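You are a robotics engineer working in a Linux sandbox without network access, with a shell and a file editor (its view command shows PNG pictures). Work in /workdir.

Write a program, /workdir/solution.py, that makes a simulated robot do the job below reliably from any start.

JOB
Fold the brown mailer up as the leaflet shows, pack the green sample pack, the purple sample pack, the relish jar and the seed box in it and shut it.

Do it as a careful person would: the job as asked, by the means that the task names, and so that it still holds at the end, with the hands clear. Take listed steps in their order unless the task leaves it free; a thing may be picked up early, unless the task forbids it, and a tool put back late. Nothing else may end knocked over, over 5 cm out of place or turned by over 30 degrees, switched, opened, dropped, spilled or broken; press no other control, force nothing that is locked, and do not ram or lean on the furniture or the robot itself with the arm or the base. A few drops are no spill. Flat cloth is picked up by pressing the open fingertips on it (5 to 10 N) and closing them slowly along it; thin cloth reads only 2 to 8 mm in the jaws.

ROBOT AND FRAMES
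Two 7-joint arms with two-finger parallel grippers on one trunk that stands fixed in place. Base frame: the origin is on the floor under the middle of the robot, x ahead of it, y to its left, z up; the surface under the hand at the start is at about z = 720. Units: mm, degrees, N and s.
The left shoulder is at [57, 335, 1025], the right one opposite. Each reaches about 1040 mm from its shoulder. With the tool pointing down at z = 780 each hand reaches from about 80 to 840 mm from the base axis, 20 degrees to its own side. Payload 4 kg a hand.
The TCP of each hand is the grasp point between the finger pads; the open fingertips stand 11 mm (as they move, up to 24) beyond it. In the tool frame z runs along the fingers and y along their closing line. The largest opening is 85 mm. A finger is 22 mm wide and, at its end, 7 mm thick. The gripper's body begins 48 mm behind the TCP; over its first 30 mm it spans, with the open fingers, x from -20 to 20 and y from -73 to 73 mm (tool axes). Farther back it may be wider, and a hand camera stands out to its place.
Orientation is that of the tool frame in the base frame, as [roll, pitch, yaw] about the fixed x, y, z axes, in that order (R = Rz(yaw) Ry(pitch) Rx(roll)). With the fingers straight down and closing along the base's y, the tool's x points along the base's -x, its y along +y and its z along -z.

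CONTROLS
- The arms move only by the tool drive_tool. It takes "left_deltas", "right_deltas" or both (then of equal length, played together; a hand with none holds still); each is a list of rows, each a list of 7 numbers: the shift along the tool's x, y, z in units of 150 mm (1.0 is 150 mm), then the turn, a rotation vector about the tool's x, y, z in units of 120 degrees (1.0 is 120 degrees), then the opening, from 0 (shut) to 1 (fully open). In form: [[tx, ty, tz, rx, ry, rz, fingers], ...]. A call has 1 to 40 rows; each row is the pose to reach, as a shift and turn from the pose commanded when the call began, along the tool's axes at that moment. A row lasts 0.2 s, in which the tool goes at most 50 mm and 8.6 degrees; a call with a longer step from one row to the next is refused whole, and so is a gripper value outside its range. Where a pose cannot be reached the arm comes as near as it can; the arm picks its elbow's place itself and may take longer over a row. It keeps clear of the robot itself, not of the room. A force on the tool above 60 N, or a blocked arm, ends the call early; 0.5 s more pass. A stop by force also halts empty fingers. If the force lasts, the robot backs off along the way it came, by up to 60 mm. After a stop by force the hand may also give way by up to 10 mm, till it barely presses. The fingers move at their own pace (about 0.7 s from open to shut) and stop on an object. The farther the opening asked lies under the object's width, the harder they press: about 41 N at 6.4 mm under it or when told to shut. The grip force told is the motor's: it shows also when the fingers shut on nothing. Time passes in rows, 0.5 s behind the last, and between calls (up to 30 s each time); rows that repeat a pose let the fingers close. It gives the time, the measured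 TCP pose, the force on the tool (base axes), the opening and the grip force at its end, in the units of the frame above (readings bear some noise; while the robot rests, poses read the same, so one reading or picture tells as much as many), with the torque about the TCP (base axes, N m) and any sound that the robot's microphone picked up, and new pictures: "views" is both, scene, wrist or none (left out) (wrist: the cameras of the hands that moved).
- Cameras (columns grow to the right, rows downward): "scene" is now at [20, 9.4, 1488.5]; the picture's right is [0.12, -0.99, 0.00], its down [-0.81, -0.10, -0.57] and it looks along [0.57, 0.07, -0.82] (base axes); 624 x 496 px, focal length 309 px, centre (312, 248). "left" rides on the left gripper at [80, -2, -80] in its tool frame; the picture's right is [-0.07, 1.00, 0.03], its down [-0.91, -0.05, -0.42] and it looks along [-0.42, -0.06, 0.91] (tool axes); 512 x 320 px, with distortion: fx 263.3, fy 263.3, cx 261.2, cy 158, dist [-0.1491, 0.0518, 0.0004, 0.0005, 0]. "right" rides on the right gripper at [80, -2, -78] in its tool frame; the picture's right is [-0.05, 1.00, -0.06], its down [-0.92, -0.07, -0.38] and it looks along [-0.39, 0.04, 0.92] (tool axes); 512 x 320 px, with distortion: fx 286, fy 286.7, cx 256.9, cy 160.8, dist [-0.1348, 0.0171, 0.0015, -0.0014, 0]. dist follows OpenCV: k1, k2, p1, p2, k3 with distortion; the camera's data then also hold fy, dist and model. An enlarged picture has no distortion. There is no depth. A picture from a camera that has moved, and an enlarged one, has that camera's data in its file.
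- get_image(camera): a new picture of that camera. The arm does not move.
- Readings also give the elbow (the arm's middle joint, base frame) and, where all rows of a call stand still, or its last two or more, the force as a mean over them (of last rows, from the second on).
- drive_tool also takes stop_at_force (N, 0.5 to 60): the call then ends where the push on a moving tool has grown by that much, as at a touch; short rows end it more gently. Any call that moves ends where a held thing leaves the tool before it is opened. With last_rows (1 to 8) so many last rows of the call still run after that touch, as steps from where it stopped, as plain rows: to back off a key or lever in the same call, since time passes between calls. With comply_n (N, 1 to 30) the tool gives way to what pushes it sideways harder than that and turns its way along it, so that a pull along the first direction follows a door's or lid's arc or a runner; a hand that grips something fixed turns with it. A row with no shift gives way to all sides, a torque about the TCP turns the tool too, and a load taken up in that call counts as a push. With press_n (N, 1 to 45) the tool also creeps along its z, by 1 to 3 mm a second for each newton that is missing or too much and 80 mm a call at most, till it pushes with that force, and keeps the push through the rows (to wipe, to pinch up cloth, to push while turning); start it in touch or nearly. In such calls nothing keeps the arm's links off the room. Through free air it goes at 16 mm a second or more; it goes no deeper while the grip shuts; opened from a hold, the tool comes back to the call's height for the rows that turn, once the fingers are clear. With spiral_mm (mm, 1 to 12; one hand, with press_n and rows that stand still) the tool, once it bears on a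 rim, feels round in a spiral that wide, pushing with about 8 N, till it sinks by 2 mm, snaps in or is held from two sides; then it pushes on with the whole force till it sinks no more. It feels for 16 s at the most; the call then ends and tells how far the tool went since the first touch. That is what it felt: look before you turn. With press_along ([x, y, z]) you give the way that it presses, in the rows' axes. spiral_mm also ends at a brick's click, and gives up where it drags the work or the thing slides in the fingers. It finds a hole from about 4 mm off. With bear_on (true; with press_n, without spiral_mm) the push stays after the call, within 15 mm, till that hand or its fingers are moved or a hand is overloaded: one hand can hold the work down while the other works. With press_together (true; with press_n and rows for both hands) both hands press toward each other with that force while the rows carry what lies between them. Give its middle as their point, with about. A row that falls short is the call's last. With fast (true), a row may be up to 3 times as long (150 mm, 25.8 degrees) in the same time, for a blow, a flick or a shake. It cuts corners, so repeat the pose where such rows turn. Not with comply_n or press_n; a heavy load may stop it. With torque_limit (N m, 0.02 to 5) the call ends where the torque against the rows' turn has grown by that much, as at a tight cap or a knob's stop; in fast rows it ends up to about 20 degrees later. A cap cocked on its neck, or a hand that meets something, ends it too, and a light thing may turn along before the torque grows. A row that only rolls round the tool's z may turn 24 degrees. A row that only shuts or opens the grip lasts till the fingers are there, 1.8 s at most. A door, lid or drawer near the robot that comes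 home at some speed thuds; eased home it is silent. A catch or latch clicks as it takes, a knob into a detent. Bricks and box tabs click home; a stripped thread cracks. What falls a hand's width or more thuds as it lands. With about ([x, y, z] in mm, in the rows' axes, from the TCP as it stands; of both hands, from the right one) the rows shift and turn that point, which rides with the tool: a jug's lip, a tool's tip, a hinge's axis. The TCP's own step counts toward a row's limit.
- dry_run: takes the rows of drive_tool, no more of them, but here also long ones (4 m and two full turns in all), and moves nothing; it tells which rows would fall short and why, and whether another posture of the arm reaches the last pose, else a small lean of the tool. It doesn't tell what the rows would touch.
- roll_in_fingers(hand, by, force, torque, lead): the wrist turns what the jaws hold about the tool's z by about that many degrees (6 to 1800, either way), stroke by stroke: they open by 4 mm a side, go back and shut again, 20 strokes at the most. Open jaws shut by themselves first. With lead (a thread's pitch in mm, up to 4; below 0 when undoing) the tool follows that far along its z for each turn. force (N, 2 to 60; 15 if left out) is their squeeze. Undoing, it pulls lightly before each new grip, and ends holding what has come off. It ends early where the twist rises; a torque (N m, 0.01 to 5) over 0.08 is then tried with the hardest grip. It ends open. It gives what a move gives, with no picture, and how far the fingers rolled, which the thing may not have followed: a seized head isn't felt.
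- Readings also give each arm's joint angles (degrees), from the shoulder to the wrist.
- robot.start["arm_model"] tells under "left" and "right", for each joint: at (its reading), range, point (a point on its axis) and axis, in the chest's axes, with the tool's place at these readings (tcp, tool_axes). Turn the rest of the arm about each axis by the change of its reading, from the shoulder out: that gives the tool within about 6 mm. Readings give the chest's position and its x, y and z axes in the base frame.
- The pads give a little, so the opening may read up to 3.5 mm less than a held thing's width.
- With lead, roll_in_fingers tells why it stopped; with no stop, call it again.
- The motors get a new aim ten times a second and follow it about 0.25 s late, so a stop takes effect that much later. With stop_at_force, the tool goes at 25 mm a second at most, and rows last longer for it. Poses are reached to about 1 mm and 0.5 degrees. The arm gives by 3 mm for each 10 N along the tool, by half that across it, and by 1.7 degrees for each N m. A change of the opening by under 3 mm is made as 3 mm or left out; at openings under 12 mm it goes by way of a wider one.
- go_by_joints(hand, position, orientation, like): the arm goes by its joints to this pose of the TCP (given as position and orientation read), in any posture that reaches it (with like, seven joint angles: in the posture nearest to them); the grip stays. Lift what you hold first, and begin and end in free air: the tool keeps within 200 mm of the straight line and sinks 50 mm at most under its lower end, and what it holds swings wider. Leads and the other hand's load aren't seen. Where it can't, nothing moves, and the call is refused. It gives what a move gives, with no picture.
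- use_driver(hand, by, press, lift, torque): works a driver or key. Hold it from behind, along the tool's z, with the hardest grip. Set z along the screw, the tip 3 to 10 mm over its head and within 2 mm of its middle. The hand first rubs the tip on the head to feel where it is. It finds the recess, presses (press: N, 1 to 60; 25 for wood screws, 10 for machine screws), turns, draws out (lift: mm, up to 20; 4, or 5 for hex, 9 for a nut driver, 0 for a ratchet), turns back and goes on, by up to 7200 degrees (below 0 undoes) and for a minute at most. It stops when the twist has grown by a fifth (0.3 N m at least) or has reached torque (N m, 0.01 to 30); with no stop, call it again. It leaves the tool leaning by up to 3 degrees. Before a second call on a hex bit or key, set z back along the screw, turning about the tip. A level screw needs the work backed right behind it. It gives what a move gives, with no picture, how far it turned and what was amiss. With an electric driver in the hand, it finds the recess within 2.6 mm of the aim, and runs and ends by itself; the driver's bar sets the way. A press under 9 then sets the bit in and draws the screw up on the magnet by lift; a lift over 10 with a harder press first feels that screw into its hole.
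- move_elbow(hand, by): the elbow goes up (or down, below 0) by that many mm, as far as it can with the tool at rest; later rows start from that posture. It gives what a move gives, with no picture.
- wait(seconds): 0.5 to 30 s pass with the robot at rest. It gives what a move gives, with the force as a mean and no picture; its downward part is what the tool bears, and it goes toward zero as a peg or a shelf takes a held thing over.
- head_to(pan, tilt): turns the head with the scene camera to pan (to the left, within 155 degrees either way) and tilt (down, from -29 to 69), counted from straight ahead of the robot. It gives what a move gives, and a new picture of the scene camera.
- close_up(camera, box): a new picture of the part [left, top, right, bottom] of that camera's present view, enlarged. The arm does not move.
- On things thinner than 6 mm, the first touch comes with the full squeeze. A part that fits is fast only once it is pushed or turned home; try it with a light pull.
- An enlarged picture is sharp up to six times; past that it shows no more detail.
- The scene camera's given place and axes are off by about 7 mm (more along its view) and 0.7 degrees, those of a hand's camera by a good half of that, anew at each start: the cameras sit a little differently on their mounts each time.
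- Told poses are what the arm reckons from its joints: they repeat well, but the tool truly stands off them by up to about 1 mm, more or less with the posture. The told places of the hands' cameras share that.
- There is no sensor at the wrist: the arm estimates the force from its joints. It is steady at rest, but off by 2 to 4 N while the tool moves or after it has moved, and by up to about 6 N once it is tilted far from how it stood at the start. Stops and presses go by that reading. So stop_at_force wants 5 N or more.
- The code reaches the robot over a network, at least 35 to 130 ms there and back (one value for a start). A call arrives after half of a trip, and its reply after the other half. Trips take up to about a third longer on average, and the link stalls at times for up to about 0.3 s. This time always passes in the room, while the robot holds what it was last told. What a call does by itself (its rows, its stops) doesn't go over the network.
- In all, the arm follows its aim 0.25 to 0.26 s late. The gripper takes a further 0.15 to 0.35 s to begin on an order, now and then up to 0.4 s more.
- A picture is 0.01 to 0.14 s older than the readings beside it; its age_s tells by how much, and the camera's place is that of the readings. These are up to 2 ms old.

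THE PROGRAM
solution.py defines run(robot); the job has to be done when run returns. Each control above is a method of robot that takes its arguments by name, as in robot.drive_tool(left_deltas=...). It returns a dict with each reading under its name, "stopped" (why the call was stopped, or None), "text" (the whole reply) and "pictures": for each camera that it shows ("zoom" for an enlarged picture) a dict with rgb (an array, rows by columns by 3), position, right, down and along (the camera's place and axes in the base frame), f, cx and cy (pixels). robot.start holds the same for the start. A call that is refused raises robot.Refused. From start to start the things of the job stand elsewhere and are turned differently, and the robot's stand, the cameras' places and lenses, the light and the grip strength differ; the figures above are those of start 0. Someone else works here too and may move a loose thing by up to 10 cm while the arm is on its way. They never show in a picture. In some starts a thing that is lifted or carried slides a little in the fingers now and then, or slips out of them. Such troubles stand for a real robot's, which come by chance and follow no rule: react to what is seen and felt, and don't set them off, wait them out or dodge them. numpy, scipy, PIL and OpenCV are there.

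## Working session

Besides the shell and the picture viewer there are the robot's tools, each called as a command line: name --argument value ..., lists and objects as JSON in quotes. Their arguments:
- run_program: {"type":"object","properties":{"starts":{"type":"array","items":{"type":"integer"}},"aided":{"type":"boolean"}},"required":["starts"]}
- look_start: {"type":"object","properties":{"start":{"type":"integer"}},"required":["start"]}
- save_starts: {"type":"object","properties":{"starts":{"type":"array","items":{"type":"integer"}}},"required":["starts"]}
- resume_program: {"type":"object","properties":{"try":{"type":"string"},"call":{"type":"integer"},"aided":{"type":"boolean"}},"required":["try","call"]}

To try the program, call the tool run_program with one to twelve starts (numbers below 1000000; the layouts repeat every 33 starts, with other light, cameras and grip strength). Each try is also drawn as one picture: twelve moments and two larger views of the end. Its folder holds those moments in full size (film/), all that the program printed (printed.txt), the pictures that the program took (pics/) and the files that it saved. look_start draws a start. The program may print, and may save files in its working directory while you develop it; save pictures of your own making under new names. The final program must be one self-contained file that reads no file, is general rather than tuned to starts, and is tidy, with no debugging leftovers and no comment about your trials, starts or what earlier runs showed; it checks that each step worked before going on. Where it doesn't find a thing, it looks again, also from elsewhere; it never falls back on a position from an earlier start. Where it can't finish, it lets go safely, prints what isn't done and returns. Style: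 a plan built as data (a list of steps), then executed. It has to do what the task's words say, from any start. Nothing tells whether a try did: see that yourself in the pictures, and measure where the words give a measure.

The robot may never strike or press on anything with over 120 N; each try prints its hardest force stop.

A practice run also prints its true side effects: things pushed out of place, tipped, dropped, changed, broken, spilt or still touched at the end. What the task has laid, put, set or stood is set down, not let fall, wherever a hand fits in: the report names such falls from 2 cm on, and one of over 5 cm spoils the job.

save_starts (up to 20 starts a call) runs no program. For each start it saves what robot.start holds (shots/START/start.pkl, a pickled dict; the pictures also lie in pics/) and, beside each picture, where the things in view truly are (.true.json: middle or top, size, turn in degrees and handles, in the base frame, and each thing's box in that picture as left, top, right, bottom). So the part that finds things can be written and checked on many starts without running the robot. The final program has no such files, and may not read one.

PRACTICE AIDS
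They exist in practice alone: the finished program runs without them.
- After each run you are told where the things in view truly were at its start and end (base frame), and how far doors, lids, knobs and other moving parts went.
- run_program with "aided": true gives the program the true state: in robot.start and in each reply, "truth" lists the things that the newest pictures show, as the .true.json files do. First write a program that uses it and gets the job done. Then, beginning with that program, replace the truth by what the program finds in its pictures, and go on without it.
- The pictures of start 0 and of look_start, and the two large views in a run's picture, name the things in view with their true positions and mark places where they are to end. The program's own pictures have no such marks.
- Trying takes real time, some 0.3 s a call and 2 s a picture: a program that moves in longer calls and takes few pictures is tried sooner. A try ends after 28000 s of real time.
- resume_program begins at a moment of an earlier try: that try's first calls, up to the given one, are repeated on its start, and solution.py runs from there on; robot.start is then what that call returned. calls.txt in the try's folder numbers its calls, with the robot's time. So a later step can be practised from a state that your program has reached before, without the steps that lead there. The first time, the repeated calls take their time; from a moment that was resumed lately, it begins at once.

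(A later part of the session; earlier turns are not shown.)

```bash
cd /workdir && cat src/6_goods.py src/7_plan.py
```

```text
# ---------------------------------------------------------------------------------------------------- the goods

# How each of the goods is held for packing: the fingertips' height over its foot, how far they sit off its middle,
# the hand's lean, and its turns against the thing. Then where it goes in the box, and from which side it comes in.
Packing = namedtuple("Packing", "height ahead lean turns slot entry")
PACKING = {
    "green sample pack": Packing(22, 0, 18, (90, 270), lambda t: (t.width / 2 - 75, 52 - t.length / 2), (6, -8)),
    "purple sample pack": Packing(22, 0, 18, (90, 270), lambda t: (75 - t.width / 2, 52 - t.length / 2), (-6, -8)),
    "relish jar": Packing(22, 0, 18, range(0, 360, 30), lambda t: (0, 52 - t.width / 2), (0, -7)),
    "seed box": Packing(9, 10, 0, (0, 180), lambda t: (0, t.width / 2 - 47), (0, 0)),
}
WALL_GRIP_OVER_GOODS = 30
CARRY_HEIGHT, OVER_WALL, LOOK_BACK = 44, 68, 75
OUT_OF_THE_WAY = 82


class Grasp(namedtuple("Grasp", "hand turn lean tilt packs")):
    """A way to hold a thing; packs tells whether it can go into the box so."""

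    def span(self, thing):
        return thing.width if self.turn % 180 else thing.length

    def pose(self, thing, back=0):
        packing, heading = PACKING[thing.name], thing.yaw + self.turn
        tip = apply(place(thing.point, heading), (packing.ahead * self.packs, 0, packing.height))
        return leaning(tip, heading, self.lean, self.span(thing), self.tilt) @ frame(-back * Z)


def obstacles(job, name):
    """Points on all that a hand should keep off while it handles that thing. Unknown things count as tall."""
    points = [job.map.clutter[::2] + height * Z for height in range(0, 300, 30)]
    for solid in job.mailer() + [thing.bulk() for thing in job.things.values() if thing.name != name]:
        points += [np.linspace(a, b, 9) for a, b in itertools.combinations(solid, 2)]
    return cKDTree(np.vstack(points))


def strain(grasp, thing, around):
    """How far a grasp is beyond the arm's easy range or comes too near the obstacles; 0 for a sound one."""
    finger = grasp.span(thing) / 2 + 12
    balls = np.array([(0, finger, 0, 15), (0, -finger, 0, 15), (0, 55, -60, 28), (0, -55, -60, 28),
                      (80, 0, -98, 28), (0, 0, -120, 58), (0, 0, -210, 58), (0, 0, -300, 62)])
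    total = 0.0
    for T in (grasp.pose(thing), grasp.pose(thing, LOOK_BACK)):
        total += 20 * max(0, -ease(grasp.hand, T))
        total += np.maximum(0, balls[:, 3] - around.query(apply(T, balls[:, :3]), distance_upper_bound=70)[0]).sum()
    return total


def packing_grasps(name):
    return [Grasp(hand, turn, PACKING[name].lean, 0, True) for hand in HANDS for turn in PACKING[name].turns]


def packing_grasp(job, thing, around):
    """The easiest sound grasp with which the thing can go straight into the box, if there is one."""
    own_side = within(job.work_spot, thing.point)[0]
    sound = [grasp for grasp in packing_grasps(thing.name)
             if own_side * SIDE[grasp.hand] > -60 and strain(grasp, thing, around) == 0]
    return max(sound, key=lambda grasp: ease(grasp.hand, grasp.pose(thing)), default=None)


def blank_distance(job):
    """For each cell of the map, how far it is from where the blank will be moved and folded."""
    frames = [job.M] if job.locked else steering(job, wrap(yaw_of(job.work_spot) - yaw_of(job.M))) + [job.near_spot]
    return job.map.distance_from([np.vstack(mailer_solids(M, FLAT)) for M in frames])


def parking(job, thing, around):
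    """A grasp, and the thing as that grasp can set it down: out of the blank's way and ready to be packed."""
    others = job.map.distance_from([other.bulk() for other in job.things.values() if other.name != thing.name])
    free = (job.map.room > 55) & (blank_distance(job) > OUT_OF_THE_WAY + 10) & (others > 65)
    spots = job.map.grid[::3, ::3][free[::3, ::3]]
    spots = sorted(spots, key=lambda p: math.dist(p, thing.point) + 1.5 * math.dist(p, job.work_spot[:3, 3]))
    turns = range(0, 360, 90 if GOODS[thing.name].length else 30)
    tilts = (0, -18, 18) if thing.length > 1.8 * thing.width else (0,)

    def cost(grasp):
        return (strain(grasp, thing, around) + abs(grasp.lean) / 10 + abs(grasp.tilt) + 40 * (grasp.span(thing) > 67)
                - min(60, ease(grasp.hand, grasp.pose(thing))) / 20)

    grasps = [Grasp(*way, False) for way in itertools.product(HANDS, turns, (15, 0, -15, -28, -40, -50), tilts)]
    for grasp in sorted(grasps, key=cost)[:40]:
        for spot, heading in itertools.product(spots, (90, 120, 60, 150, 30, 0, -30, -60, -90)):
            parked = thing._replace(point=spot, yaw=SIDE[grasp.hand] * heading - grasp.turn)
            if (ease(grasp.hand, grasp.pose(parked)) > 0 and strain(grasp, parked, around) == 0
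                    and packing_grasp(job, parked, around)):
                return grasp, parked
    raise Trouble(f"there is no free place for the {thing.name}")


def pick(job, thing, grasp):
    """Looks at the thing from close by, and closes the fingers on it no harder than it takes to hold it."""
    rig, hand, boxed = job.rig, grasp.hand, job.in_box(thing.point)
    rig.travel({hand: [grasp.pose(thing, back) for back in ((170, LOOK_BACK) if boxed else (LOOK_BACK,))]}, FULL_OPENING)
    seen = job.look_for(thing.name, job.view(hand).balance(job.mailer() + thing.solids()), thing.point, (30, 30))
    if not seen or abs(wrap(seen.yaw - thing.yaw, 180)) > 25:
        raise Trouble(f"the {thing.name} is no longer where it was")
    thing = job.things[thing.name] = seen._replace(yaw=thing.yaw + wrap(seen.yaw - thing.yaw, 180))
    span = grasp.span(thing)
    rig.drive({hand: [(grasp.pose(thing, 40), span + (7 if boxed else 18))]})
    if rig.drive({hand: [grasp.pose(thing)]}, step=5, touch=9):
        raise Trouble(f"a finger met something on its way to the {thing.name}")
    for under in (2.5, 5.6, 8.7):
        rig.set_jaws(hand, span - under)
        if rig.squeeze(hand) > 4.5:
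            job.load = grasp, thing
            return thing
    raise Trouble(f"the fingers found no {thing.name}")


def raised(thing, height):
    return thing._replace(point=thing.point + height * Z)


def way_out(job, grasp, thing, entry=(0, 0)):
    """The thing's stations from where it stands to the lane beside the box; with the blank flat, only upward."""
    if not job.locked:
        return [raised(thing, 10), raised(thing, CARRY_HEIGHT)]
    side, (x, y, z) = SIDE[grasp.hand], within(job.M, thing.point)
    lane = max(290, side * x)

    def station(point, heading=None):
        yaw = thing.yaw if heading is None else side * heading - grasp.turn
        return thing._replace(point=apply(job.M, point), yaw=yaw)

    if not job.in_box(thing.point):
        return [raised(thing, 10), raised(thing, CARRY_HEIGHT), station((side * lane, y, CARRY_HEIGHT))]
    inside = np.add((x, y), entry)
    return [station((x, y, z + 4)), station((*inside, z + 6)),
            station((*(inside - (0, (OVER_WALL - z) * tan(grasp.lean))), OVER_WALL)),
            station((side * 170, -60, OVER_WALL), 150), station((side * 290, -40, CARRY_HEIGHT), 130)]


def set_down(job, goal, entry=(0, 0)):
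    """Carries the held thing to where goal shows it, lowers it till it stands, and lets go."""
    (grasp, thing), rig = job.load, job.rig
    hand, boxed = grasp.hand, job.in_box(goal.point)
    way_in = [grasp.pose(t) for t in way_out(job, grasp, goal, entry)[::-1] + [raised(goal, -0.5)]]
    guarded = 3 if boxed else 1
    rig.travel({hand: [grasp.pose(t) for t in way_out(job, grasp, thing)] + way_in[:-guarded]}, step=25, carrying=True)
    if rig.squeeze(hand) < 1.5:
        raise Trouble(f"the {thing.name} slipped out of the fingers")
    job.load, job.things[thing.name] = (grasp, goal), goal
    touched = rig.drive({hand: way_in[-guarded:]}, step=4, touch=8, carrying=True)
    if touched and boxed and (rig.pose(hand) - grasp.pose(goal))[2, 3] > 14 and not job.in_box(thing.point):
        job.load = grasp, raised(goal, (rig.pose(hand) - grasp.pose(goal))[2, 3])
        set_down(job, thing)
        raise Trouble(f"the {thing.name} met something on its way into the box")
    rig.set_jaws(hand, rig.opening(hand) + (6 if boxed else 16))
    job.load = None
    rig.drive({hand: [rig.aim[hand] @ frame(-back * Z) for back in (10, 25, 50, 150 if boxed else LOOK_BACK)]})


def shift_aside(job, thing):
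    grasp, parked = parking(job, thing, obstacles(job, thing.name))
    held = pick(job, thing, grasp)
    set_down(job, held._replace(point=parked.point, yaw=parked.yaw))


def in_the_way(job, name):
    """How far the thing lies inside the room that the blank needs."""
    return max(0.0, OUT_OF_THE_WAY - job.map.value(blank_distance(job), job.things[name].point))


def park(job, name):
    """Sets the thing aside if it is in the blank's way or cannot be packed from where it lies."""
    if in_the_way(job, name) or not packing_grasp(job, job.things[name], obstacles(job, name)):
        shift_aside(job, job.find(name))


def in_slot(job, thing, turn):
    """The thing as it stands in its place in the box, where the hand's camera faces the front."""
    return thing._replace(point=apply(job.M, (*PACKING[thing.name].slot(thing), CARD)), yaw=yaw_of(job.M) - 90 - turn)


def pack(job, name):
    thing = job.find(name)
    around = obstacles(job, name)
    if not job.in_box(thing.point) and not packing_grasp(job, thing, around):
        shift_aside(job, thing)
        job.rig.go_home()
        thing = job.find(name)
    grasp = packing_grasp(job, thing, around) or min(packing_grasps(name), key=lambda g: strain(g, thing, around))
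    set_down(job, in_slot(job, pick(job, thing, grasp), grasp.turn), PACKING[name].entry)


# ---------------------------------------------------------------------------------------------------- checks
# A check looks at the work and tells how far it is amiss: 0 is right, and up to 1 will do after the last try.

EAR_RANGE = (66, 115)
SIDE_PANELS = ("outer wall", "wall top", "inner wall")


def set_aside(job, name):
    job.find(name)
    return in_the_way(job, name) / 30


def lies_at(job, spot):
    job.locate()
    goal = getattr(job, spot)
    off = math.dist(apply(job.M, MIDDLE), apply(goal, MIDDLE))
    return max(0, off / 14 - 1, abs(wrap(yaw_of(job.M) - yaw_of(goal))) / 5 - 1)


def folded(job, ranges, also=(), more_views=()):
    """ranges gives the angles that some panels should have; also names others that may have moved."""
    job.locate([*ranges, *also], more_views)
    return max(max(0, low - job.angles[name], job.angles[name] - high) for name, (low, high) in ranges.items()) / 6


def side_locked(job, hand):
    names = [f"{hand} {panel}" for panel in SIDE_PANELS]
    if hand in job.locked and folded(job, {names[0]: (84, 100)}) == 0:
        job.angles[names[0]] = 90.0
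        return 0
    job.locked.discard(hand)
    job.locate(names)
    return math.inf


def packed(job, name):
    job.locate()
    thing = job.find(name)
    if not job.in_box(thing.point):
        return math.inf
    goal = in_slot(job, thing, PACKING[name].turns[0])
    askew = abs(wrap(thing.yaw - goal.yaw, 180)) if GOODS[name].length else 0
    return min(1, max(0, math.dist(thing.point, goal.point) - 9, askew - 14))


def lid_shut(job):
    """A lid that stands ajar hardly shows from above, so a hand's camera looks at it from the side."""
    job.rig.travel({"right": [job.at("right", (150, 40, 120), (45, 0), 180)]}, 0)
    from_the_side = job.view("right")
    job.rig.go_home()
    return folded(job, {"lid": (84, 95)}, ["tuck flap"], [from_the_side])


# ---------------------------------------------------------------------------------------------------- the plan

# act and check are each a function with its arguments. A step without a check raises Trouble by itself.
Step = namedtuple("Step", "what act check tries", defaults=(None, 3))

PLAN = [
    Step("find the mailer", (find_mailer,)),
    Step("find the goods", (find_goods,)),
    *[Step(f"clear the {name} out of the way", (park, name), (set_aside, name), 5) for name in GOODS],
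    Step("turn the blank's front to the robot", (steer,), (lies_at, "work_spot"), 6),
    Step("raise the front wall", (raise_front,),
         (folded, {"front wall": (80, 105)}, ["left front ear", "right front ear"])),
    Step("draw the blank near", (slide_to, "near_spot"), (lies_at, "near_spot")),
    Step("crease the tuck flap", (crease_tuck,), (folded, {"tuck flap": (14, 80)})),
    Step("raise the back wall", (raise_back,), (folded, {"back wall": (77, 100)}, ["left back ear", "right back ear"])),
    Step("slide the mailer back", (slide_to, "work_spot"), (lies_at, "work_spot")),
    *[Step(f"fold the {hand} ears in", (fold_ears, hand),
           (folded, {f"{hand} back ear": EAR_RANGE, f"{hand} front ear": EAR_RANGE}, ["back wall", "front wall"]))
      for hand in HANDS],
    *[Step(f"raise the {hand} side wall", (raise_side, hand),
           (folded, {f"{hand} outer wall": (22, 95)}, [f"{hand} inner wall", "back wall"])) for hand in HANDS],
    *[Step(f"roll the {hand} inner wall in", (roll_side, hand), (side_locked, hand), 4) for hand in HANDS],
    *[Step(f"pack the {name}", (pack, name), (packed, name), 5) for name in GOODS],
    *[Step(f"fold the {hand} wing of the lid", (fold_wing, hand), (folded, {f"{hand} lid wing": (88, 115)}))
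      for hand in HANDS],
    Step("tuck the flap in and shut the lid", (shut_lid,), (lid_shut,)),
]


def let_go(job):
    """Sets down what a hand carries, frees the card, and draws both hands up and home."""
    rig = job.rig
    if job.load and rig.squeeze(job.load[0].hand) > 1.5:
        hand = job.load[0].hand
        with contextlib.suppress(Trouble):
            drop = rig.tip(hand)[2] - job.table - PACKING[job.load[1].name].height
            rig.drive({hand: [frame(-drop * Z) @ rig.aim[hand]]}, step=4, touch=8)
    job.load = None
    for hand in HANDS:
        if rig.aim[hand] is HOME[hand]:
            continue
        with contextlib.suppress(Trouble):
            if rig.opening(hand) > 1.2:
                rig.set_jaws(hand, max(26, rig.opening(hand) + 6))
            rig.drive({hand: [rig.aim[hand] @ frame(-70 * Z)]}, step=15)
            rig.drive({hand: [frame(max(0, job.table + 240 - rig.tip(hand)[2]) * Z) @ rig.aim[hand]]})
    with contextlib.suppress(Trouble):
        rig.go_home()


def carry_out(job, step):
    """Tries a step till its check is content. Tells whether the work can go on."""
    for job.retries in range(step.tries):
        amiss = math.inf
        try:
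            step.act[0](job, *step.act[1:])
            job.rig.go_home()
            amiss = 0
        except Trouble as trouble:
            print(f"Trying to {step.what}: {trouble}")
            let_go(job)
        if step.check:
            try:
                amiss = step.check[0](job, *step.check[1:])
            except Trouble as trouble:
                print(f"After trying to {step.what}: {trouble}")
                let_go(job)
                amiss = math.inf
        if amiss == 0:
            break
    return amiss <= 1


def run(robot):
    job = Job(robot)
    for number, step in enumerate(PLAN):
        if not carry_out(job, step):
            let_go(job)
            print("Not done: " + "; ".join(left.what for left in PLAN[number:]) + ".")
            return
    print("The mailer is folded, packed and shut.")
```

```bash
cd /workdir && cat src/3_see.py dev/hooks.py dev/sum.py
```

```text
# ---------------------------------------------------------------------------------------------------- pictures

def filled(outlines, shape):
    mask = np.zeros(shape, np.uint8)
    for corners in outlines:
        cv2.fillConvexPoly(mask, cv2.convexHull(np.round(corners * 16).astype(np.int32)), 1, shift=4)
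    return mask


def distance_from(mask):
    return cv2.distanceTransform((mask == 0).astype(np.uint8), cv2.DIST_L2, 5)


def sample(image, pixels, outside=0.0):
    return cv2.remap(image, pixels.astype(np.float32), None, cv2.INTER_LINEAR, borderValue=outside)


class View:
    """A picture with its camera. mount is how that camera truly sits against its told pose."""

    def __init__(self, picture, camera, mount):
        self.camera, self.mount = camera, mount
        self.told = frame(picture["position"], np.column_stack([picture[k] for k in ("right", "down", "along")]))
        self.focus, self.centre = picture["f"], np.array([picture["cx"], picture["cy"]])
        self.logs = np.log(cv2.GaussianBlur(picture["rgb"].astype(np.float32), (0, 0), 0.8) + 8)
        self.shape = self.logs.shape[:2]

    def pose(self, mount=None):
        mount = self.mount if mount is None else mount
        return self.told @ frame(mount[:3], rotation(mount[3:]))

    def project(self, solids, mount=None):
        inverse = np.linalg.inv(self.pose(mount))
        seen = [apply(inverse, points) for points in solids]
        return [self.centre + self.focus * p[..., :2] / np.maximum(p[..., 2:], 20) for p in seen]

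    def cover(self, solids):
        return filled(self.project(solids), self.shape) > 0

    def balance(self, solids):
        """Counts all colours from that of the table, which is taken from around these solids."""
        cover = self.cover(solids)
        around = ~cover & (distance_from(cover) < 60)
        table = np.median(self.logs[around if around.any() else ~around], axis=0)
        red, green, blue = np.moveaxis(self.logs - table, -1, 0)
        self.yellow, self.gold, self.green = (red + green) / 2 - blue, green - blue, green - red
        self.dark = -(red + green + blue) / 3
        level = np.clip(np.median(self.yellow[cover]) / 2 if cover.any() else 0, 0.12, 0.22)
        self.card = np.clip((self.yellow / level - 1) / 0.8, -1, 1).astype(np.float32)
        lines = cv2.morphologyEx(self.dark, cv2.MORPH_TOPHAT, np.ones((7, 7), np.uint8))
        self.cut = cv2.GaussianBlur(np.clip(lines / 0.18, 0, 1), (0, 0), 1.2)
        return self


def table_grid(middle, reach, cell):
    steps = [np.arange(-(r // cell), r // cell + 1) * cell for r in reach]
    return np.stack(np.meshgrid(*steps, [0.0], indexing="ij"), -1)[:, :, 0] + middle


def search(view, evidence, solids_at, near, reach, yaws, cell, clutter=None):
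    """Where, within reach of a point on the table, a shape's outline matches best: (match from 0 to 1, point, yaw).

    evidence runs from -1 to 1 and should be high inside the outline; clutter should be low just outside it.
    """
    eye, best = view.pose()[:3, 3], (0.0, np.array(near, float), yaws[0])
    for _ in range(2):
        spot, matches = best[1], []
        shadows = [[((eye + (s - eye) * (spot[2] - eye[2]) / (s[:, 2:] - eye[2]) - spot) / cell)[:, 1::-1]
                    for s in solids_at(spot, yaw)] for yaw in yaws]
        half = int(max(np.abs(s).max() for shadow in shadows for s in shadow)) + 6
        grid = table_grid(near, np.add(reach, half * cell), cell)
        pixels = view.project([grid])[0]
        inner, outer = sample(evidence, pixels), sample(evidence if clutter is None else clutter, pixels)
        for yaw, shadow in zip(yaws, shadows):
            inside = filled([s + half for s in shadow], (2 * half + 1,) * 2) > 0
            means = [cv2.matchTemplate(image, (mask / mask.sum()).astype(np.float32), cv2.TM_CCORR)
                     for image, mask in ((inner, inside), (outer, ~inside & (distance_from(inside) <= 4)))]
            _, match, _, (column, row) = cv2.minMaxLoc((means[0] - means[1]) / 2)
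            matches.append((match, grid[row + half, column + half], yaw))
        best = max(matches, key=lambda m: m[0])
    return best


def rim(outlines, shape):
    """Marks along the outer rim of some outlines: the two corners that each lies between, its share, its normal."""
    marks, first = [], 0
    for corners in outlines:
        hull = cv2.convexHull(corners.astype(np.float32), returnPoints=False)[:, 0]
        for a, b in zip(hull, np.roll(hull, -1)):
            side = corners[b] - corners[a]
            length = np.linalg.norm(side)
            count = min(int(length / 3 + 0.7), 200)
            marks += [(first + a, first + b, (k + 0.5) / count, side[1] / length, -side[0] / length)
                      for k in range(count)]
        first += len(corners)
    marks = np.array(marks).reshape(-1, 5)
    beyond = on_rim(marks, outlines)[:, None] + marks[:, None, 3:] * np.array([[1.5], [3], [6]])
    return marks[sample(filled(outlines, shape).astype(np.float32), beyond, 1.0).max(axis=1) < 0.5]


def on_rim(marks, outlines):
    corners = np.vstack(outlines)
    return corners[marks[:, 0].astype(int)] * (1 - marks[:, 2:3]) + corners[marks[:, 1].astype(int)] * marks[:, 2:3]


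def fit(sights, guess, spread, reaches=(14, 9, 5, 4, 4)):
    """Adjusts values till the outlines that they give lie on the edges seen. Returns them and the share that does.

    A sight is an evidence picture with the function that draws the outlines in it. spread is how far each value
    may be expected to lie from the guess.
    """
    guess, spread = np.array(guess, float), np.array(spread, float)
    values, on_edge = guess.copy(), 0.0
    for reach in reaches:
        slopes, misses, steps = [], [], np.arange(-reach, reach, 0.125)
        for evidence, draw in sights:
            outlines = draw(values)
            marks = rim(outlines, evidence.shape)
            if not len(marks):
                continue
            points, normals = on_rim(marks, outlines), marks[:, 3:]
            profiles = np.cumsum(sample(evidence, points[:, None] + normals[:, None] * steps[:, None]), axis=1)
            misses.append(steps[profiles.argmax(axis=1)])
            slopes.append(np.column_stack([((on_rim(marks, draw(values + nudge)) - points) * normals).sum(axis=1) * 100
                                           for nudge in np.diag(spread / 100)]))
        if not slopes:
            break
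        slopes, misses = np.vstack(slopes), np.concatenate(misses)
        weights = found = np.abs(misses) < reach - 0.5
        for scale in (reach / 2, reach / 4, 1.0, 1.0):
            weighted = slopes.T * weights * 0.3
            change = np.linalg.solve(weighted @ slopes + np.eye(len(guess)),
                                     weighted @ misses - (values - guess) / spread)
            left = misses - slopes @ change
            weights = found / (1 + (left / scale) ** 2) ** 2
        values, on_edge = values + change * spread, float(np.mean(found & (np.abs(left) < 2)))
    return values, on_edge


def calibrate(views, M):
    """How the cameras truly sit on their mounts and where the flat blank lies, from several views of it."""
    cameras = sorted({view.camera for view in views})
    spread = [20, 20, 3] + [s * (1 if camera == "scene" else 0.6) for camera in cameras for s in (4, 4, 6, .4, .4, .4)]

    def sight(view):
        first = 3 + 6 * cameras.index(view.camera)
        return view.card, lambda p: view.project(mailer_solids(place((*p[:2], M[2, 3]), p[2]), FLAT), p[first:first + 6])

    values, on_edge = fit([sight(view) for view in views], [*M[:2, 3], yaw_of(M)] + [0] * 6 * len(cameras), spread,
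                          reaches=(40, 28, 20, 12, 6, 4, 4))
    return dict(zip(cameras, values[3:].reshape(-1, 6))), place((*values[:2], M[2, 3]), values[2]), on_edge


def fit_mailer(views, M, angles):
    """The mailer's frame that suits the views, with small changes to the angles of the panels that stand free."""
    free = ["tuck flap"] if angles["tuck flap"] else []
    if angles["back wall"] > 20:
        free = ["back wall", "tuck flap"] + [f"{hand} lid wing" for hand in HANDS]
    for hand in HANDS:
        if 10 < angles[f"{hand} outer wall"] < 80:
            free += [f"{hand} outer wall", f"{hand} inner wall"]

    def state(p):
        return place((*p[:2], M[2, 3]), p[2]), {**angles, **dict(zip(free, p[3:]))}

    values, on_edge = fit([(view.card, lambda p, view=view: view.project(mailer_solids(*state(p)))) for view in views],
                          [*M[:2, 3], yaw_of(M)] + [angles[name] for name in free], [8, 8, 4] + [4] * len(free))
    return (*state(values), on_edge)


def panel_angle(views, M, angles, name):
    """The angle of one panel at which the outline holds the most card and its cut edge lies on a dark line."""
    corners = [(*corner, CARD / 2) for corner in PANELS[name].cut]
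    cut = np.array([p for a, b in zip(corners, corners[1:]) for p in np.linspace(a, b, int(math.dist(a, b)))])

    def agreement(angle):
        trial = {**angles, name: angle}
        total = -0.5 * abs(angle - angles[name])
        for view in views:
            total += view.card[view.cover(mailer_solids(M, trial))].sum()
            if corners:
                total += 12 * sample(view.cut, view.project([apply(panel_frames(M, trial)[name], cut[None])])[0]).sum()
        return total

    low, high = (-66, 132) if name.endswith(("ear", "wing")) else (0, 93) if name == "lid" else (0, 120)
    rough = max(range(low, high + 1, 3), key=agreement)
    return float(max(range(max(low, rough - 2), min(high, rough + 2) + 1), key=agreement))


def find_thing(view, name, near, reach, others=(), screens=()):
    """The best likeness of one of the goods within reach of a point. others are left aside; screens may hide it."""
    kind, hidden = GOODS[name], view.cover(screens)
    taken = distance_from(view.cover([solid for other in others for solid in other.solids()])) <= 2

    def likeness(paleness):
        colour = np.clip(kind.colour(view) + paleness, -1, 1)
        clutter = np.maximum(colour, np.clip(np.minimum((view.dark - 0.7) / 0.2, -2 * view.card), -1, 0))
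        colour[hidden], clutter[hidden] = 0.02, -1
        colour[taken] = clutter[taken] = -1
        return (*search(view, colour, lambda p, yaw: Thing(name, p, yaw, kind.width, kind.height, 0).solids(), near,
                        reach, range(0, 180, 15) if kind.length else [0], 3.0, clutter), colour)

    match, point, yaw, evidence = max(map(likeness, (0, 0.6)), key=lambda found: found[0])

    def thing(p):
        return Thing(name, np.array([*p[:2], near[2]]), *p[2:], match)

    values, _ = fit([(evidence, lambda p: view.project(thing(p).solids()))],
                    [*point[:2], yaw, kind.width, kind.height], [6, 6, 12, 2, 1.2])
    return thing(values)


class TableMap:
    """The table from above: the room that is free round each cell, and where other things stand on it."""

    CELL = 5.0

    def __init__(self, view, start, known):
        self.grid = table_grid((620, 0, start[2]), (440, 640), self.CELL)
        colours = cv2.GaussianBlur(np.dstack([view.dark, 2 * view.yellow, 2 * view.green]), (0, 0), 0.8)
        edges = np.sqrt((cv2.Sobel(colours, -1, 1, 0) ** 2 + cv2.Sobel(colours, -1, 0, 1) ** 2).sum(axis=-1)) / 8
        edges[distance_from(view.cover(known)) <= 6] = 0
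        edges = sample(cv2.dilate(edges, np.ones((3, 3), np.uint8)), view.project([self.grid])[0], 1.0)
        # Edges that nowhere lead away from the known things are those of their shadows.
        marks = cv2.connectedComponents((edges > 0.05).astype(np.uint8))[1]
        busy = np.isin(marks, marks[(marks > 0) & (self.distance_from(known) > 55)])
        faint = (edges > 0.03) & (distance_from(self.patch(busy, start)) * self.CELL < 35)
        beyond = self.beyond_rims(faint, np.vstack(known))
        top = self.patch(busy | beyond, start)
        self.room = distance_from(busy | beyond) * self.CELL * top
        self.clutter = self.grid[busy & (filled([np.argwhere(top)[:, ::-1]], top.shape) > 0)]

    def patch(self, busy, start):
        """The free cells that are joined to the start by more than a narrow gap."""
        patches = cv2.connectedComponents((distance_from(busy) * self.CELL > 20).astype(np.uint8))[1]
        return patches == self.value(patches, start)

    def beyond_rims(self, edges, points):
        """The cells beyond the table's front and sides: long straight edges that have all the points on one side."""
        beyond = np.zeros_like(edges)
        lines = cv2.HoughLines(edges.astype(np.uint8), 1, math.radians(0.5), int(420 / self.CELL))
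        for offset, angle in [] if lines is None else lines[:, 0]:
            for sign in (-1, 1):
                outward = sign * np.array([math.cos(angle), math.sin(angle)])
                if outward[1] < 0.5 and (self.cells(points) @ outward).max() < sign * offset + 4:
                    beyond |= self.cells(self.grid) @ outward > sign * offset
        return beyond

    def cells(self, points):
        return ((np.asarray(points) - self.grid[0, 0]) / self.CELL)[..., 1::-1]

    def value(self, layer, points):
        column, row = np.clip(np.round(self.cells(points)), 0, np.array(layer.shape[::-1]) - 1).astype(int).T
        return layer[row, column]

    def distance_from(self, solids):
        return distance_from(filled([self.cells(solid) for solid in solids], self.grid.shape[:2])) * self.CELL




# ---- development hooks
import pickle, sys, time as _time, traceback
np.set_printoptions(precision=1, suppress=True, linewidth=200)
def out(*a):
    with open('log.txt', 'a') as f: _print(*a, file=f)
AB={'left':'L','right':'R','back':'b','front':'f','wall':'W','ear':'E','outer':'o','inner':'i','top':'t','lid':'lid','wing':'Wg','tuck':'tuck','flap':'','base':'B'}
def ab(n): return ''.join(AB[w] for w in n.split())
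_seen={}; _J=[]; _truth={}; _n=[0,0]
def changes(truth):
    s=[]
    for t in truth or []:
        if t['name']=='brown mailer': k,v='M',f"{t['centre'][0]:.0f},{t['centre'][1]:.0f},{t['centre'][2]:.0f}y{t['yaw']:.0f}t{t['tilt']}"; _truth['M']=t
        elif 'moves' in t and t['name'].startswith('brown'): k,v=ab(t['name'][13:]),f"{t['now']+0.01:.0f}".replace('-0','0'); _truth[k]=t['now']
        else: continue
        if _seen.get(k,'0')!=v: s.append(f'{k}={v}')
        _seen[k]=v
    for t in truth or []:
        if t['name'] in ('sample pack','relish jar','seed box'):
            v=f"{t['name'][:3]}{[int(c) for c in t['centre']]}y{t['yaw']:.0f}t{t['tilt']}".replace(' ','')
            if v not in _seen: s.append(v); _seen[v]=1
    return ' '.join(s)
_call=Rig.call
def call(self,control,**k):
    try: r=_call(self,control,**k); _n[1]+=1
    except Trouble as t: out('REFUSED',k.get('hand'),t); raise
    try: _log(self,control,k,r)
    except Exception: out('HOOK',traceback.format_exc()[-200:])
    return r
def _log(self,control,k,r):
    f=sys._getframe(2)
    while f.f_code.co_name in ('drive','travel','wait','set_jaws','view','view_around','reset_arm','<listcomp>','<dictcomp>'): f=f.f_back
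    s=f"  #{_n[1]} [{self.reading['time']:.0f}] {f.f_code.co_name}:{f.f_lineno} "; job=_J[0]
    for h in HANDS:
        if h+'_deltas' in k and f.f_code.co_name!='go_home':
            s+=f"{h[0]}{within(job.M,self.tip(h))} F{np.round(self.reading[h+'_ft_force']@job.M[:3,:3]).astype(int)} o{self.opening(h)}/{self.squeeze(h):.0f} "
    s=re.sub(r'(?<=\S) +',' ',s).replace('[ ','[')
    if control=='close_up':
        _n[0]+=1; p=dict(r['pictures']['zoom']); p['rgb']=cv2.imencode('.png',p['rgb'])[1]
        with open('data.pkl','ab') as fh: pickle.dump(dict(n=_n[0],call=_n[1],cam=k['camera'],pic=p,by=f.f_code.co_name,step=_seen.get('step'),truth=r.get('truth'),tr=dict(_truth),M=job.M,angles=dict(job.angles),mounts=job.mounts,locked=set(job.locked),things={n:tuple(t) for n,t in job.things.items()}),fh)
        s+=f"pic{_n[0]} "
    ex=[l[:160] for l in r['text'].split('\n') if l.startswith('heard') or 'out of reach' in l]+([r['stopped'][:90]] if r['stopped'] else [])
    c=changes(r.get('truth'))
    if f.f_code.co_name=='go_home' and control=='drive_tool': s+=' '.join(f"{h[0]}J{[int(a) for a in r[h+'_joint angles']]}".replace(' ','') for h in HANDS if h+'_deltas' in k)+' '
    if control!='go_by_joints' or c or ex: out(s+c,*ex)
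Rig.call=call
_locate=Job.locate
def locate(self,panels=(),more_views=()):
    _locate(self,panels,more_views); m=_truth.get('M')
    e=np.r_[self.M[:2,3]-m['centre'][:2],wrap(yaw_of(self.M)-m['yaw'])] if m else np.r_[self.M[:2,3],yaw_of(self.M)]
    out(' LOC',e,f"edge{_seen['edge']:.2f}",*[f"{ab(n)}={self.angles[n]:.0f}"+(f"({_truth[ab(n)]:.0f})" if ab(n) in _truth else '') for n in panels])
Job.locate=locate
_fm=fit_mailer
def fit_mailer(*a):
    r=_fm(*a); _seen['edge']=r[2]; return r
_ft=find_thing
def find_thing(view,name,*a):
    t=_ft(view,name,*a); T=[x for x in _J[0].rig.reading.get('truth') or [] if name.endswith(x['name'])]
    s=f" SEE {name[:4]} {view.camera[0]} {t.point[:2]} y{t.yaw:.0f} w{t.width:.1f} m{t.match:.2f}"
    if T:
        x=min(T,key=lambda x:math.dist(x['centre'][:2],t.point[:2])); s+=f" err{t.point[:2]-x['centre'][:2]} y{wrap(t.yaw-x['yaw'],180)*bool(GOODS[name].length):.0f} w{t.width-x['size'][0]:.1f}"
    if sys._getframe(1).f_code.co_name!='find_goods' or s not in _seen: out(s)
    _seen[s]=1
    return t
_pick=pick
def pick(job,thing,grasp):
    out(' PICK',thing.name[:4],*grasp); return _pick(job,thing,grasp)
_print=print
def print(*a): out('SAY',*a); _print(*a)
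_carry=carry_out
def carry_out(job,step):
    if not _J: _J.append(job)
    _seen['step']=step.what
    out(f"STEP {PLAN.index(step)} #{_n[1]} [{job.rig.reading['time']:.0f}] {step.what}")
    with open('states.pkl','ab') as fh: pickle.dump((PLAN.index(step),_n[1],dict(M=job.M,angles=job.angles,mounts=job.mounts,locked=job.locked,work_spot=job.work_spot,near_spot=job.near_spot),{n:tuple(t) for n,t in job.things.items()},job.map and dict(room=job.map.room.clip(0,120).astype('u1'),clutter=job.map.clutter.astype('i2')),step.what),fh)
    try: return _carry(job,step)
    except Exception: out('CRASH',traceback.format_exc()); raise
"""short account of the newest run (or RUNGLOB): only steps that were repeated, troubled or misjudged"""
import sys,glob,re
g=sys.argv[1] if len(sys.argv)>1 else sorted(glob.glob('/workdir/runs/*'))[-1].split('/')[-1][:3]+'_*'
for d in sorted(glob.glob('/workdir/runs/'+g)):
    T=open(d+'/log.txt').read(); print('==',d.split('/')[-1])
    for b in T.split('STEP ')[1:]:
        L=b.split('\n'); locs=[l for l in L if l.startswith(' LOC')]; odd=[l for l in L if re.match('SAY|HOOK|CRASH|REFUSED|\\w*Error',l)]
        bad=[l for l in locs if any(abs(int(a)-int(c))>6 for a,c in re.findall(r'=(-?\d+)\((-?\d+)\)',l)) or float(re.search(r'edge([\d.]+)',l)[1])<.75]
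        if odd or bad or len(locs)>1+2*('turn the' in L[0]) or b.count(' PICK')>1:
            print(' ',L[0]); last=None
            for l in L:
                if (l in locs or l in odd or l.startswith(' PICK')) and l!=last: print('    ',re.sub(' +',' ',l)[:150]); last=l
```

```bash
cd /workdir && ls runs | tail -8 && awk '/^STEP 15/,/^STEP 18/' runs/040_start68/log.txt | cut -c1-170 | head -75
```

```text
037_start9
038_start2
039_start20
039_start68
039_start9
040_start20
040_start3
040_start68
STEP 15 #235 [486] raise the right side wall
  #236 [490] front_wall_held:876 l[-42.2 -60.9 26. ] F[1 -1 0] o25.9/0 
  #237 [492] front_wall_held:877 l[-42.3 -56.1 26.1] F[2 0 1] o2.7/22 
  #238 [493] front_wall_held:880 l[-42. -55.6 26. ] F[-2 -3 18] o3.2/22 M=489,-50,722y-89t0
  #239 [495] pry:923 r[241.6 -29.5 9.3] F[1 -2 0] o0.0/22 
  #240 [496] pry:924 l[-42.2 -55.8 25.9] F[-2 -3 18] o3.2/22 r[238.8 -29.4 0. ] F[1 -5 7] o0.0/21 
  #241 [498] pry:925 l[-42.1 -55.5 25.9] F[-21 -5 23] o2.7/22 r[230.8 -29.4 0.2] F[25 -2 10] o0.0/22 fW=91
  #242 [502] pry:926 r[196.2 -29.4 53.7] F[10 -5 18] o0.0/21 RiW=66
  #243 [504] pry:927 l[-42. -55.6 25.8] F[-3 -3 19] o3.2/22 r[236.6 -29.3 47.5] F[-1 -2 0] o0.0/22 fW=90 RiW=31 RWt=1
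  #244 [505] raise_side:1016 r[234.7 -9.2 5.9] F[0 -2 0] o0.0/22 
  #245 [510] raise_side:1017 r[70.3 -8.4 91.1] F[-1 -2 0] o0.0/22 RiW=50 RWt=8 RoW=87 RbE=89
  #246 [512] raise_side:1020 r[195.3 -8.5 84.8] F[0 -2 0] o0.0/22 RiW=31 RWt=1 RoW=40
  #247 [513] front_wall_held:882 l[-41.9 -55.6 25.9] F[1 0 2] o2.7/22 
  #248 [514] front_wall_held:883 l[-42. -55.6 26. ] F[1 0 2] o25.9/0 
  #249 [516] front_wall_held:884 l[-42.1 -106.3 130.5] F[0 -1 -1] o25.9/0 RbE=80
  #250 [519] go_home:260 lJ[-63,23,-88,92,23,86,83] rJ[-63,23,-88,92,23,86,83] 
  #253 [520] locate:698 pic40 
 LOC [ 0.7 -0.3 -0.5] edge0.85 RoW=46(40) RiW=20(31) bW=78(78)
STEP 16 #253 [520] roll the left inner wall in
  #254 [524] front_wall_held:876 r[41.5 -61.6 25.6] F[0 -1 -1] o25.9/0 
  #255 [525] front_wall_held:877 r[41.6 -57. 25.6] F[-1 -2 0] o2.7/22 
  #256 [526] front_wall_held:880 r[41.5 -56.4 25.5] F[1 -5 16] o3.2/22 M=490,-50,722y-89t0
  #257 [527] roll_side:1052 r[41.5 -57.3 25.6] F[2 -5 16] o3.2/23 fW=88
  #258 [530] seat_back:1028 l[-111.9 125.1 121.9] F[2 0 1] o0.0/22 
  #259 [532] seat_back:1029 l[-112.8 45.1 122. ] F[-2 2 1] o0.0/22 M=490,-50,727y-89t5 LlidWg=11 fW=92 RoW=13 RbE=78 bW=90
  #260 [535] seat_back:1030 l[-194.4 85.3 121.8] F[1 1 2] o0.0/22 M=490,-50,722y-89t0 fW=88 RoW=27 RbE=79 LlidWg=1 bW=88
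  #261 [536] roll_side:1054 l[-199.9 -8.3 80.5] F[1 0 0] o0.0/22 LoW=39
  #262 [538] roll_side:1055 l[-102.6 -8.1 68.3] F[-1 0 -1] o0.0/22 LoW=89 LfE=89 LbE=89 RoW=28
  #263 [541] roll_side:1056 l[-90.6 -7.2 61.9] F[-7 -3 19] o0.0/22 LWt=88 LiW=27 LoW=91 fW=87 LfE=102 LbE=102
  #264 [544] roll_side:1057 LWt=89 fW=88 LfE=101 LbE=101
  #265 [545] roll_side:1058 l[-169.5 -8.5 85. ] F[1 1 1] o0.0/22 LWt=49 LoW=51 LfE=87
  #266 [548] seat_back:1028 l[-112.8 125.2 121.4] F[0 2 0] o0.0/22 bW=87 LbE=86
  #267 [550] seat_back:1029 l[-113.8 47.9 123.8] F[1 7 3] o0.0/22 M=489,-50,728y-89t6 LlidWg=4 fW=92 LiW=28 RoW=21 LoW=50
  #268 [551] seat_back:1030 l[-195.4 85. 122.4] F[1 1 0] o0.0/22 M=489,-50,722y-89t0 fW=88 RoW=27 LlidWg=2 bW=88 lid=1
  #269 [554] roll_side:1061 l[-150.6 -7.9 89.5] F[-2 1 0] o55.9/0 fW=87
  #270 [556] roll_side:1062 l[-77.6 -7.8 49.6] F[1 0 1] o54.3/0 M=490,-50,722y-89t0 LWt=59 LiW=34 LoW=88 LfE=89 LbE=89 RoW=28
  #271 [560] roll_side:1064 l[-89.1 -8.2 25.4] F[0 2 2] o38.3/0 LiW=55 LWt=97 LoW=89 LfE=90 LbE=90
  #272 [561] roll_side:1066 l[-93.6 -8. 26.8] F[0 -1 1] o32.1/3 LiW=63 LfE=89 LbE=89 fW=88
  #273 [562] roll_side:1066 l[-95. -7.7 29. ] F[3 0 0] o25.1/5 LWt=78 LiW=90 LoW=90 LfE=90 LbE=90
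  #274 [564] roll_side:1066 l[-98.9 -7.8 30.1] F[3 0 2] o18.1/8 LWt=69 LiW=109
  #275 [565] roll_side:1067 l[-99.1 -7.1 29.8] F[-1 -1 0] o17.3/0 fW=87 stopped in row 1 (left hand): the held thing left the tool; the commanded pose is now the 
  #276 [566] roll_side:1067 l[-94.2 -8. 29.4] F[1 1 0] o17.3/0 
  #277 [568] roll_side:1068 l[-94.7 -7.8 31.7] F[0 1 1] o10.0/3 
  #278 [570] roll_side:1071 l[-94.6 -7.5 19.8] F[0 0 4] o10.5/5  stopped in row 6 (left hand): the held thing left the tool; the commanded pose is now the 
  #279 [574] roll_side:1071 l[-95.4 -7.4 23.3] F[0 0 1] o9.7/4 M=491,-50,728y-89t4 LiW=108 LWt=72 fW=91
  #280 [575] roll_side:1072 l[-94.6 -7.4 24.5] F[0 -2 1] o30.0/0 M=490,-50,726y-89t4 LiW=105 LWt=74
  #281 [576] roll_side:1073 l[-95.1 -14.4 78.7] F[1 0 0] o30.0/0 M=490,-50,725y-89t3
  #282 [578] roll_side:1076 l[-94.7 -7.7 72.2] F[1 0 2] o0.0/21 LWt=75 LiW=104
  #283 [582] roll_side:1079 l[-94.7 -7.3 70. ] F[0 0 0] o0.0/21 M=490,-50,722y-89t0 LWt=93 RfE=89 fW=88 LiW=87 heard: click, click
  #284 [583] roll_side:1080 l[-110.2 -25.3 109.8] F[1 -1 1] o0.0/21 
  #285 [583] front_wall_held:882 r[42.2 -56.3 25.8] F[-1 -2 1] o2.7/22 M=490,-51,722y-90t0 fW=89
  #286 [585] front_wall_held:883 r[42. -56.3 26.3] F[-1 -2 0] o25.9/0 fW=90
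  #287 [587] front_wall_held:884 r[42.3 -106.8 129.8] F[-1 -1 0] o25.9/0 
  #288 [589] go_home:260 lJ[-59,13,-72,92,12,82,95] rJ[-63,23,-88,92,23,86,83] 
  #291 [591] locate:698 pic41 
 LOC [0.9 0.3 0.3] edge0.95 LoW=91(90)
STEP 17 #291 [591] roll the right inner wall in
  #292 [595] front_wall_held:876 l[-41.6 -62. 25.9] F[1 0 0] o25.9/0 
  #293 [596] front_wall_held:877 l[-41.5 -56.2 26.4] F[0 -2 0] o2.7/22 M=491,-51,722y-90t0 LlidWg=1
  #294 [597] front_wall_held:880 l[-41.4 -56.1 26.3] F[-4 -5 18] o2.7/22 
  #295 [601] seat_back:1028 r[111.5 124.6 121.7] F[0 -2 0] o0.0/22 
  #296 [603] seat_back:1029 r[111.9 44.8 122.7] F[-1 1 -1] o0.0/22 M=491,-51,724y-90t2 RlidWg=12 fW=91 RbE=78 bW=91 lid=12
  #297 [604] seat_back:1030 r[194.8 84.5 122.1] F[0 -2 -1] o0.0/22 M=491,-52,723y-90t1 RlidWg=1 bW=90 lid=1
  #298 [606] roll_side:1054 r[200. -7.9 79.7] F[-1 -3 0] o0.0/22 RoW=15
  #299 [609] roll_side:1055 r[102.6 -7. 68.2] F[0 -3 0] o0.0/22 RbE=79
  #300 [612] roll_side:1056 r[91.1 -7.5 51.9] F[-1 -1 -1] o0.0/22 RfE=88 RoW=16
  #301 [614] roll_side:1057 
  #302 [616] roll_side:1058 r[170.2 -8.2 84.6] F[-1 -2 1] o0.0/22 M=492,-52,723y-90t1
  #303 [618] seat_back:1028 r[112.8 125.5 121.9] F[-1 -3 1] o0.0/22 
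  #304 [620] seat_back:1029 r[112.2 45.1 121.6] F[0 1 1] o0.0/22 M=491,-52,724y-90t2 RlidWg=11 bW=91 lid=11
  #305 [622] seat_back:1030 r[195.6 84.7 122.3] F[-3 -1 -2] o0.0/22 M=491,-52,723y-90t1 RlidWg=1 bW=90 lid=1
  #306 [624] roll_side:1061 r[150.3 -7.6 89.3] F[-1 -2 0] o55.1/0 
  #307 [626] roll_side:1062 r[77. -7.9 50. ] F[-3 -2 0] o54.3/1 RfE=89 RbE=87 RoW=23 RWt=-1
  #308 [630] roll_side:1064 r[88.7 -7.4 26.1] F[-1 -2 0] o39.2/0 M=491,-52,722y-90t0 RbE=82 fW=90 RiW=26
  #309 [631] roll_side:1066 r[93.6 -8. 27. ] F[-1 -2 -1] o30.5/0 
```

```bash
cd /workdir && for s in 20 68 3; do awk '/^STEP 6 /,/^STEP 7 /' runs/040_start$s/log.txt | grep -v go_home | cut -c1-150 | grep -v 'pic' | head -16; done
```

```text
STEP 6 #76 [134] turn the blank's front to the robot
  #77 [137] steer:859 l[160.7 -72.8 12.9] F[-1 0 -1] o0.0/27 r[-102.7 226.4 12.1] F[1 1 1] o0.0/26 
  #78 [142] steer:860 l[273.2 63.7 0.6] F[-1 0 -1] o0.0/28 r[-116.8 -22.7 2.8] F[1 4 5] o0.0/24 M=673,34,713y157t0
  #79 [144] steer:862 l[161.5 -73.7 90.5] F[0 1 -1] o0.0/27 r[-102.4 226.9 90.7] F[1 0 0] o0.0/26 
  #84 [150] turn_head:680 
 LOC [-1.  -0.1 -0.2] edge0.96
  #87 [155] steer:859 l[-161.4 -72.7 16.2] F[0 1 1] o0.0/27 r[102.3 227.5 12.4] F[1 0 0] o0.0/25 
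  #88 [161] steer:860 l[263.4 -5.8 2.4] F[-3 -3 5] o0.0/24 r[-117.5 120.5 0.4] F[1 1 0] o0.0/25 M=515,62,713y-180t0
  #89 [163] steer:862 l[-161.7 -72.9 90.7] F[2 0 -1] o0.0/27 r[102.7 227.1 90.9] F[0 -2 1] o0.0/26 
  #94 [171] turn_head:680 
 LOC [-0.9 -0.6  0.5] edge0.93
  #97 [175] steer:859 l[-161.6 -72.9 12.3] F[-2 -1 0] o0.0/27 r[103.2 226. 12.3] F[1 0 1] o0.0/25 
  #98 [180] steer:860 l[81.9 -81.4 0.4] F[-2 0 -1] o0.0/27 r[-217. 186.4 2.8] F[2 4 6] o0.0/23 M=561,62,713y-140t0
  #99 [182] steer:862 l[-161.8 -72.9 90.4] F[1 0 -2] o0.0/27 r[102.6 227.1 89.9] F[0 0 -1] o0.0/25 
  #104 [190] turn_head:680 
 LOC [-0.6 -0.2 -0. ] edge0.94
STEP 6 #62 [97] turn the blank's front to the robot
  #63 [100] steer:859 l[-161.3 -73.2 12.6] F[-1 0 1] o0.0/22 r[102.5 226.8 12.5] F[0 -3 -1] o0.0/22 
  #64 [103] steer:860 l[-101.3 -87.2 3.2] F[-4 2 8] o0.0/17 r[46.5 282.3 2.9] F[4 -3 6] o0.0/17 M=469,-21,722y-110t0
  #65 [104] steer:862 l[-161. -73. 91.1] F[-1 -1 0] o0.0/22 r[102.4 226.8 91. ] F[0 -2 1] o0.0/22 
  #70 [110] turn_head:680 
 LOC [ 1.  -0.3 -0.5] edge0.92
  #73 [114] steer:859 l[-161.6 -73.5 12.4] F[-1 1 1] o0.0/22 r[101.9 227.1 12.2] F[1 -2 -1] o0.0/22 
  #74 [117] steer:860 l[-104.9 -98.3 3. ] F[-3 4 7] o0.0/17 r[38. 272.9 2.9] F[2 -2 5] o0.0/16 M=475,-25,722y-110t0
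  #75 [118] steer:862 l[-161.4 -73.3 90.9] F[-1 0 -1] o0.0/22 r[101.9 227.5 90.5] F[0 -2 1] o0.0/22 
  #80 [124] turn_head:680 
 LOC [ 0.2  0.  -0.2] edge0.93
  #83 [128] steer:859 l[-161.2 -73.5 12.4] F[2 -1 2] o0.0/22 r[102. 227.4 12.3] F[0 -2 0] o0.0/22 
  #84 [131] steer:860 l[-107.3 -104.5 2.9] F[-5 3 6] o0.0/17 r[37.4 266.7 2.9] F[3 -2 4] o0.0/17 M=483,-28,722y-108t0
  #85 [132] steer:862 l[-161.1 -73.2 90.8] F[1 -1 0] o0.0/22 r[102. 226.9 90.7] F[-1 -1 -1] o0.0/22 
  #90 [138] turn_head:680 
 LOC [ 0.2  0.1 -0. ] edge0.93
STEP 6 #61 [102] turn the blank's front to the robot
  #62 [106] steer:859 l[-161.6 -72.5 13.3] F[0 0 0] o0.0/18 r[102.1 227.6 12.6] F[-1 1 0] o0.0/19 
  #63 [111] steer:860 l[152.6 -135.5 0.6] F[1 -1 -1] o0.0/18 r[-121.4 157.1 3.1] F[2 2 4] o0.0/14 M=597,-3,719y-160t0
  #64 [113] steer:862 l[-161.2 -73.2 90.8] F[-2 0 -1] o0.0/18 r[102.4 227.4 91. ] F[0 1 -1] o0.0/19 
  #69 [119] turn_head:680 
 LOC [ 0.4 -0.2  0.2] edge0.94
  #72 [123] steer:859 l[-161.7 -73.1 12.6] F[1 0 -2] o0.0/18 r[102.2 226.7 12.3] F[-1 0 0] o0.0/19 
  #73 [128] steer:860 l[123.1 -145.8 0.5] F[-1 0 -2] o0.0/18 r[-67.9 206.1 3.2] F[4 2 6] o0.0/14 M=495,-76,719y-111t0
  #74 [129] steer:862 l[-162.2 -72.9 90.2] F[0 1 -2] o0.0/18 r[103.1 227.9 90.5] F[0 0 0] o0.0/19 
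  #79 [136] turn_head:680 
 LOC [ 0.9  0.3 -0.6] edge0.93
  #82 [140] steer:859 l[-161.2 -73.4 12.6] F[0 0 -1] o0.0/18 r[102.9 226.9 12.6] F[0 1 1] o0.0/19 
  #83 [143] steer:860 l[-131.3 -121.2 0.7] F[0 -1 -1] o0.0/18 r[2.7 254.5 2.8] F[5 -2 4] o0.0/14 M=497,-74,719y-95t0
  #84 [144] steer:862 l[-161.4 -72.8 91.6] F[0 0 0] o0.0/18 r[102.5 227.3 89.9] F[1 2 0] o0.0/19 
 LOC [ 0.8  0.3 -0. ] edge0.93
  #89 [153] steer:859 l[-161.8 -72.7 12.7] F[-1 0 0] o0.0/17 r[102.7 226.7 12.5] F[1 3 0] o0.0/19 
```

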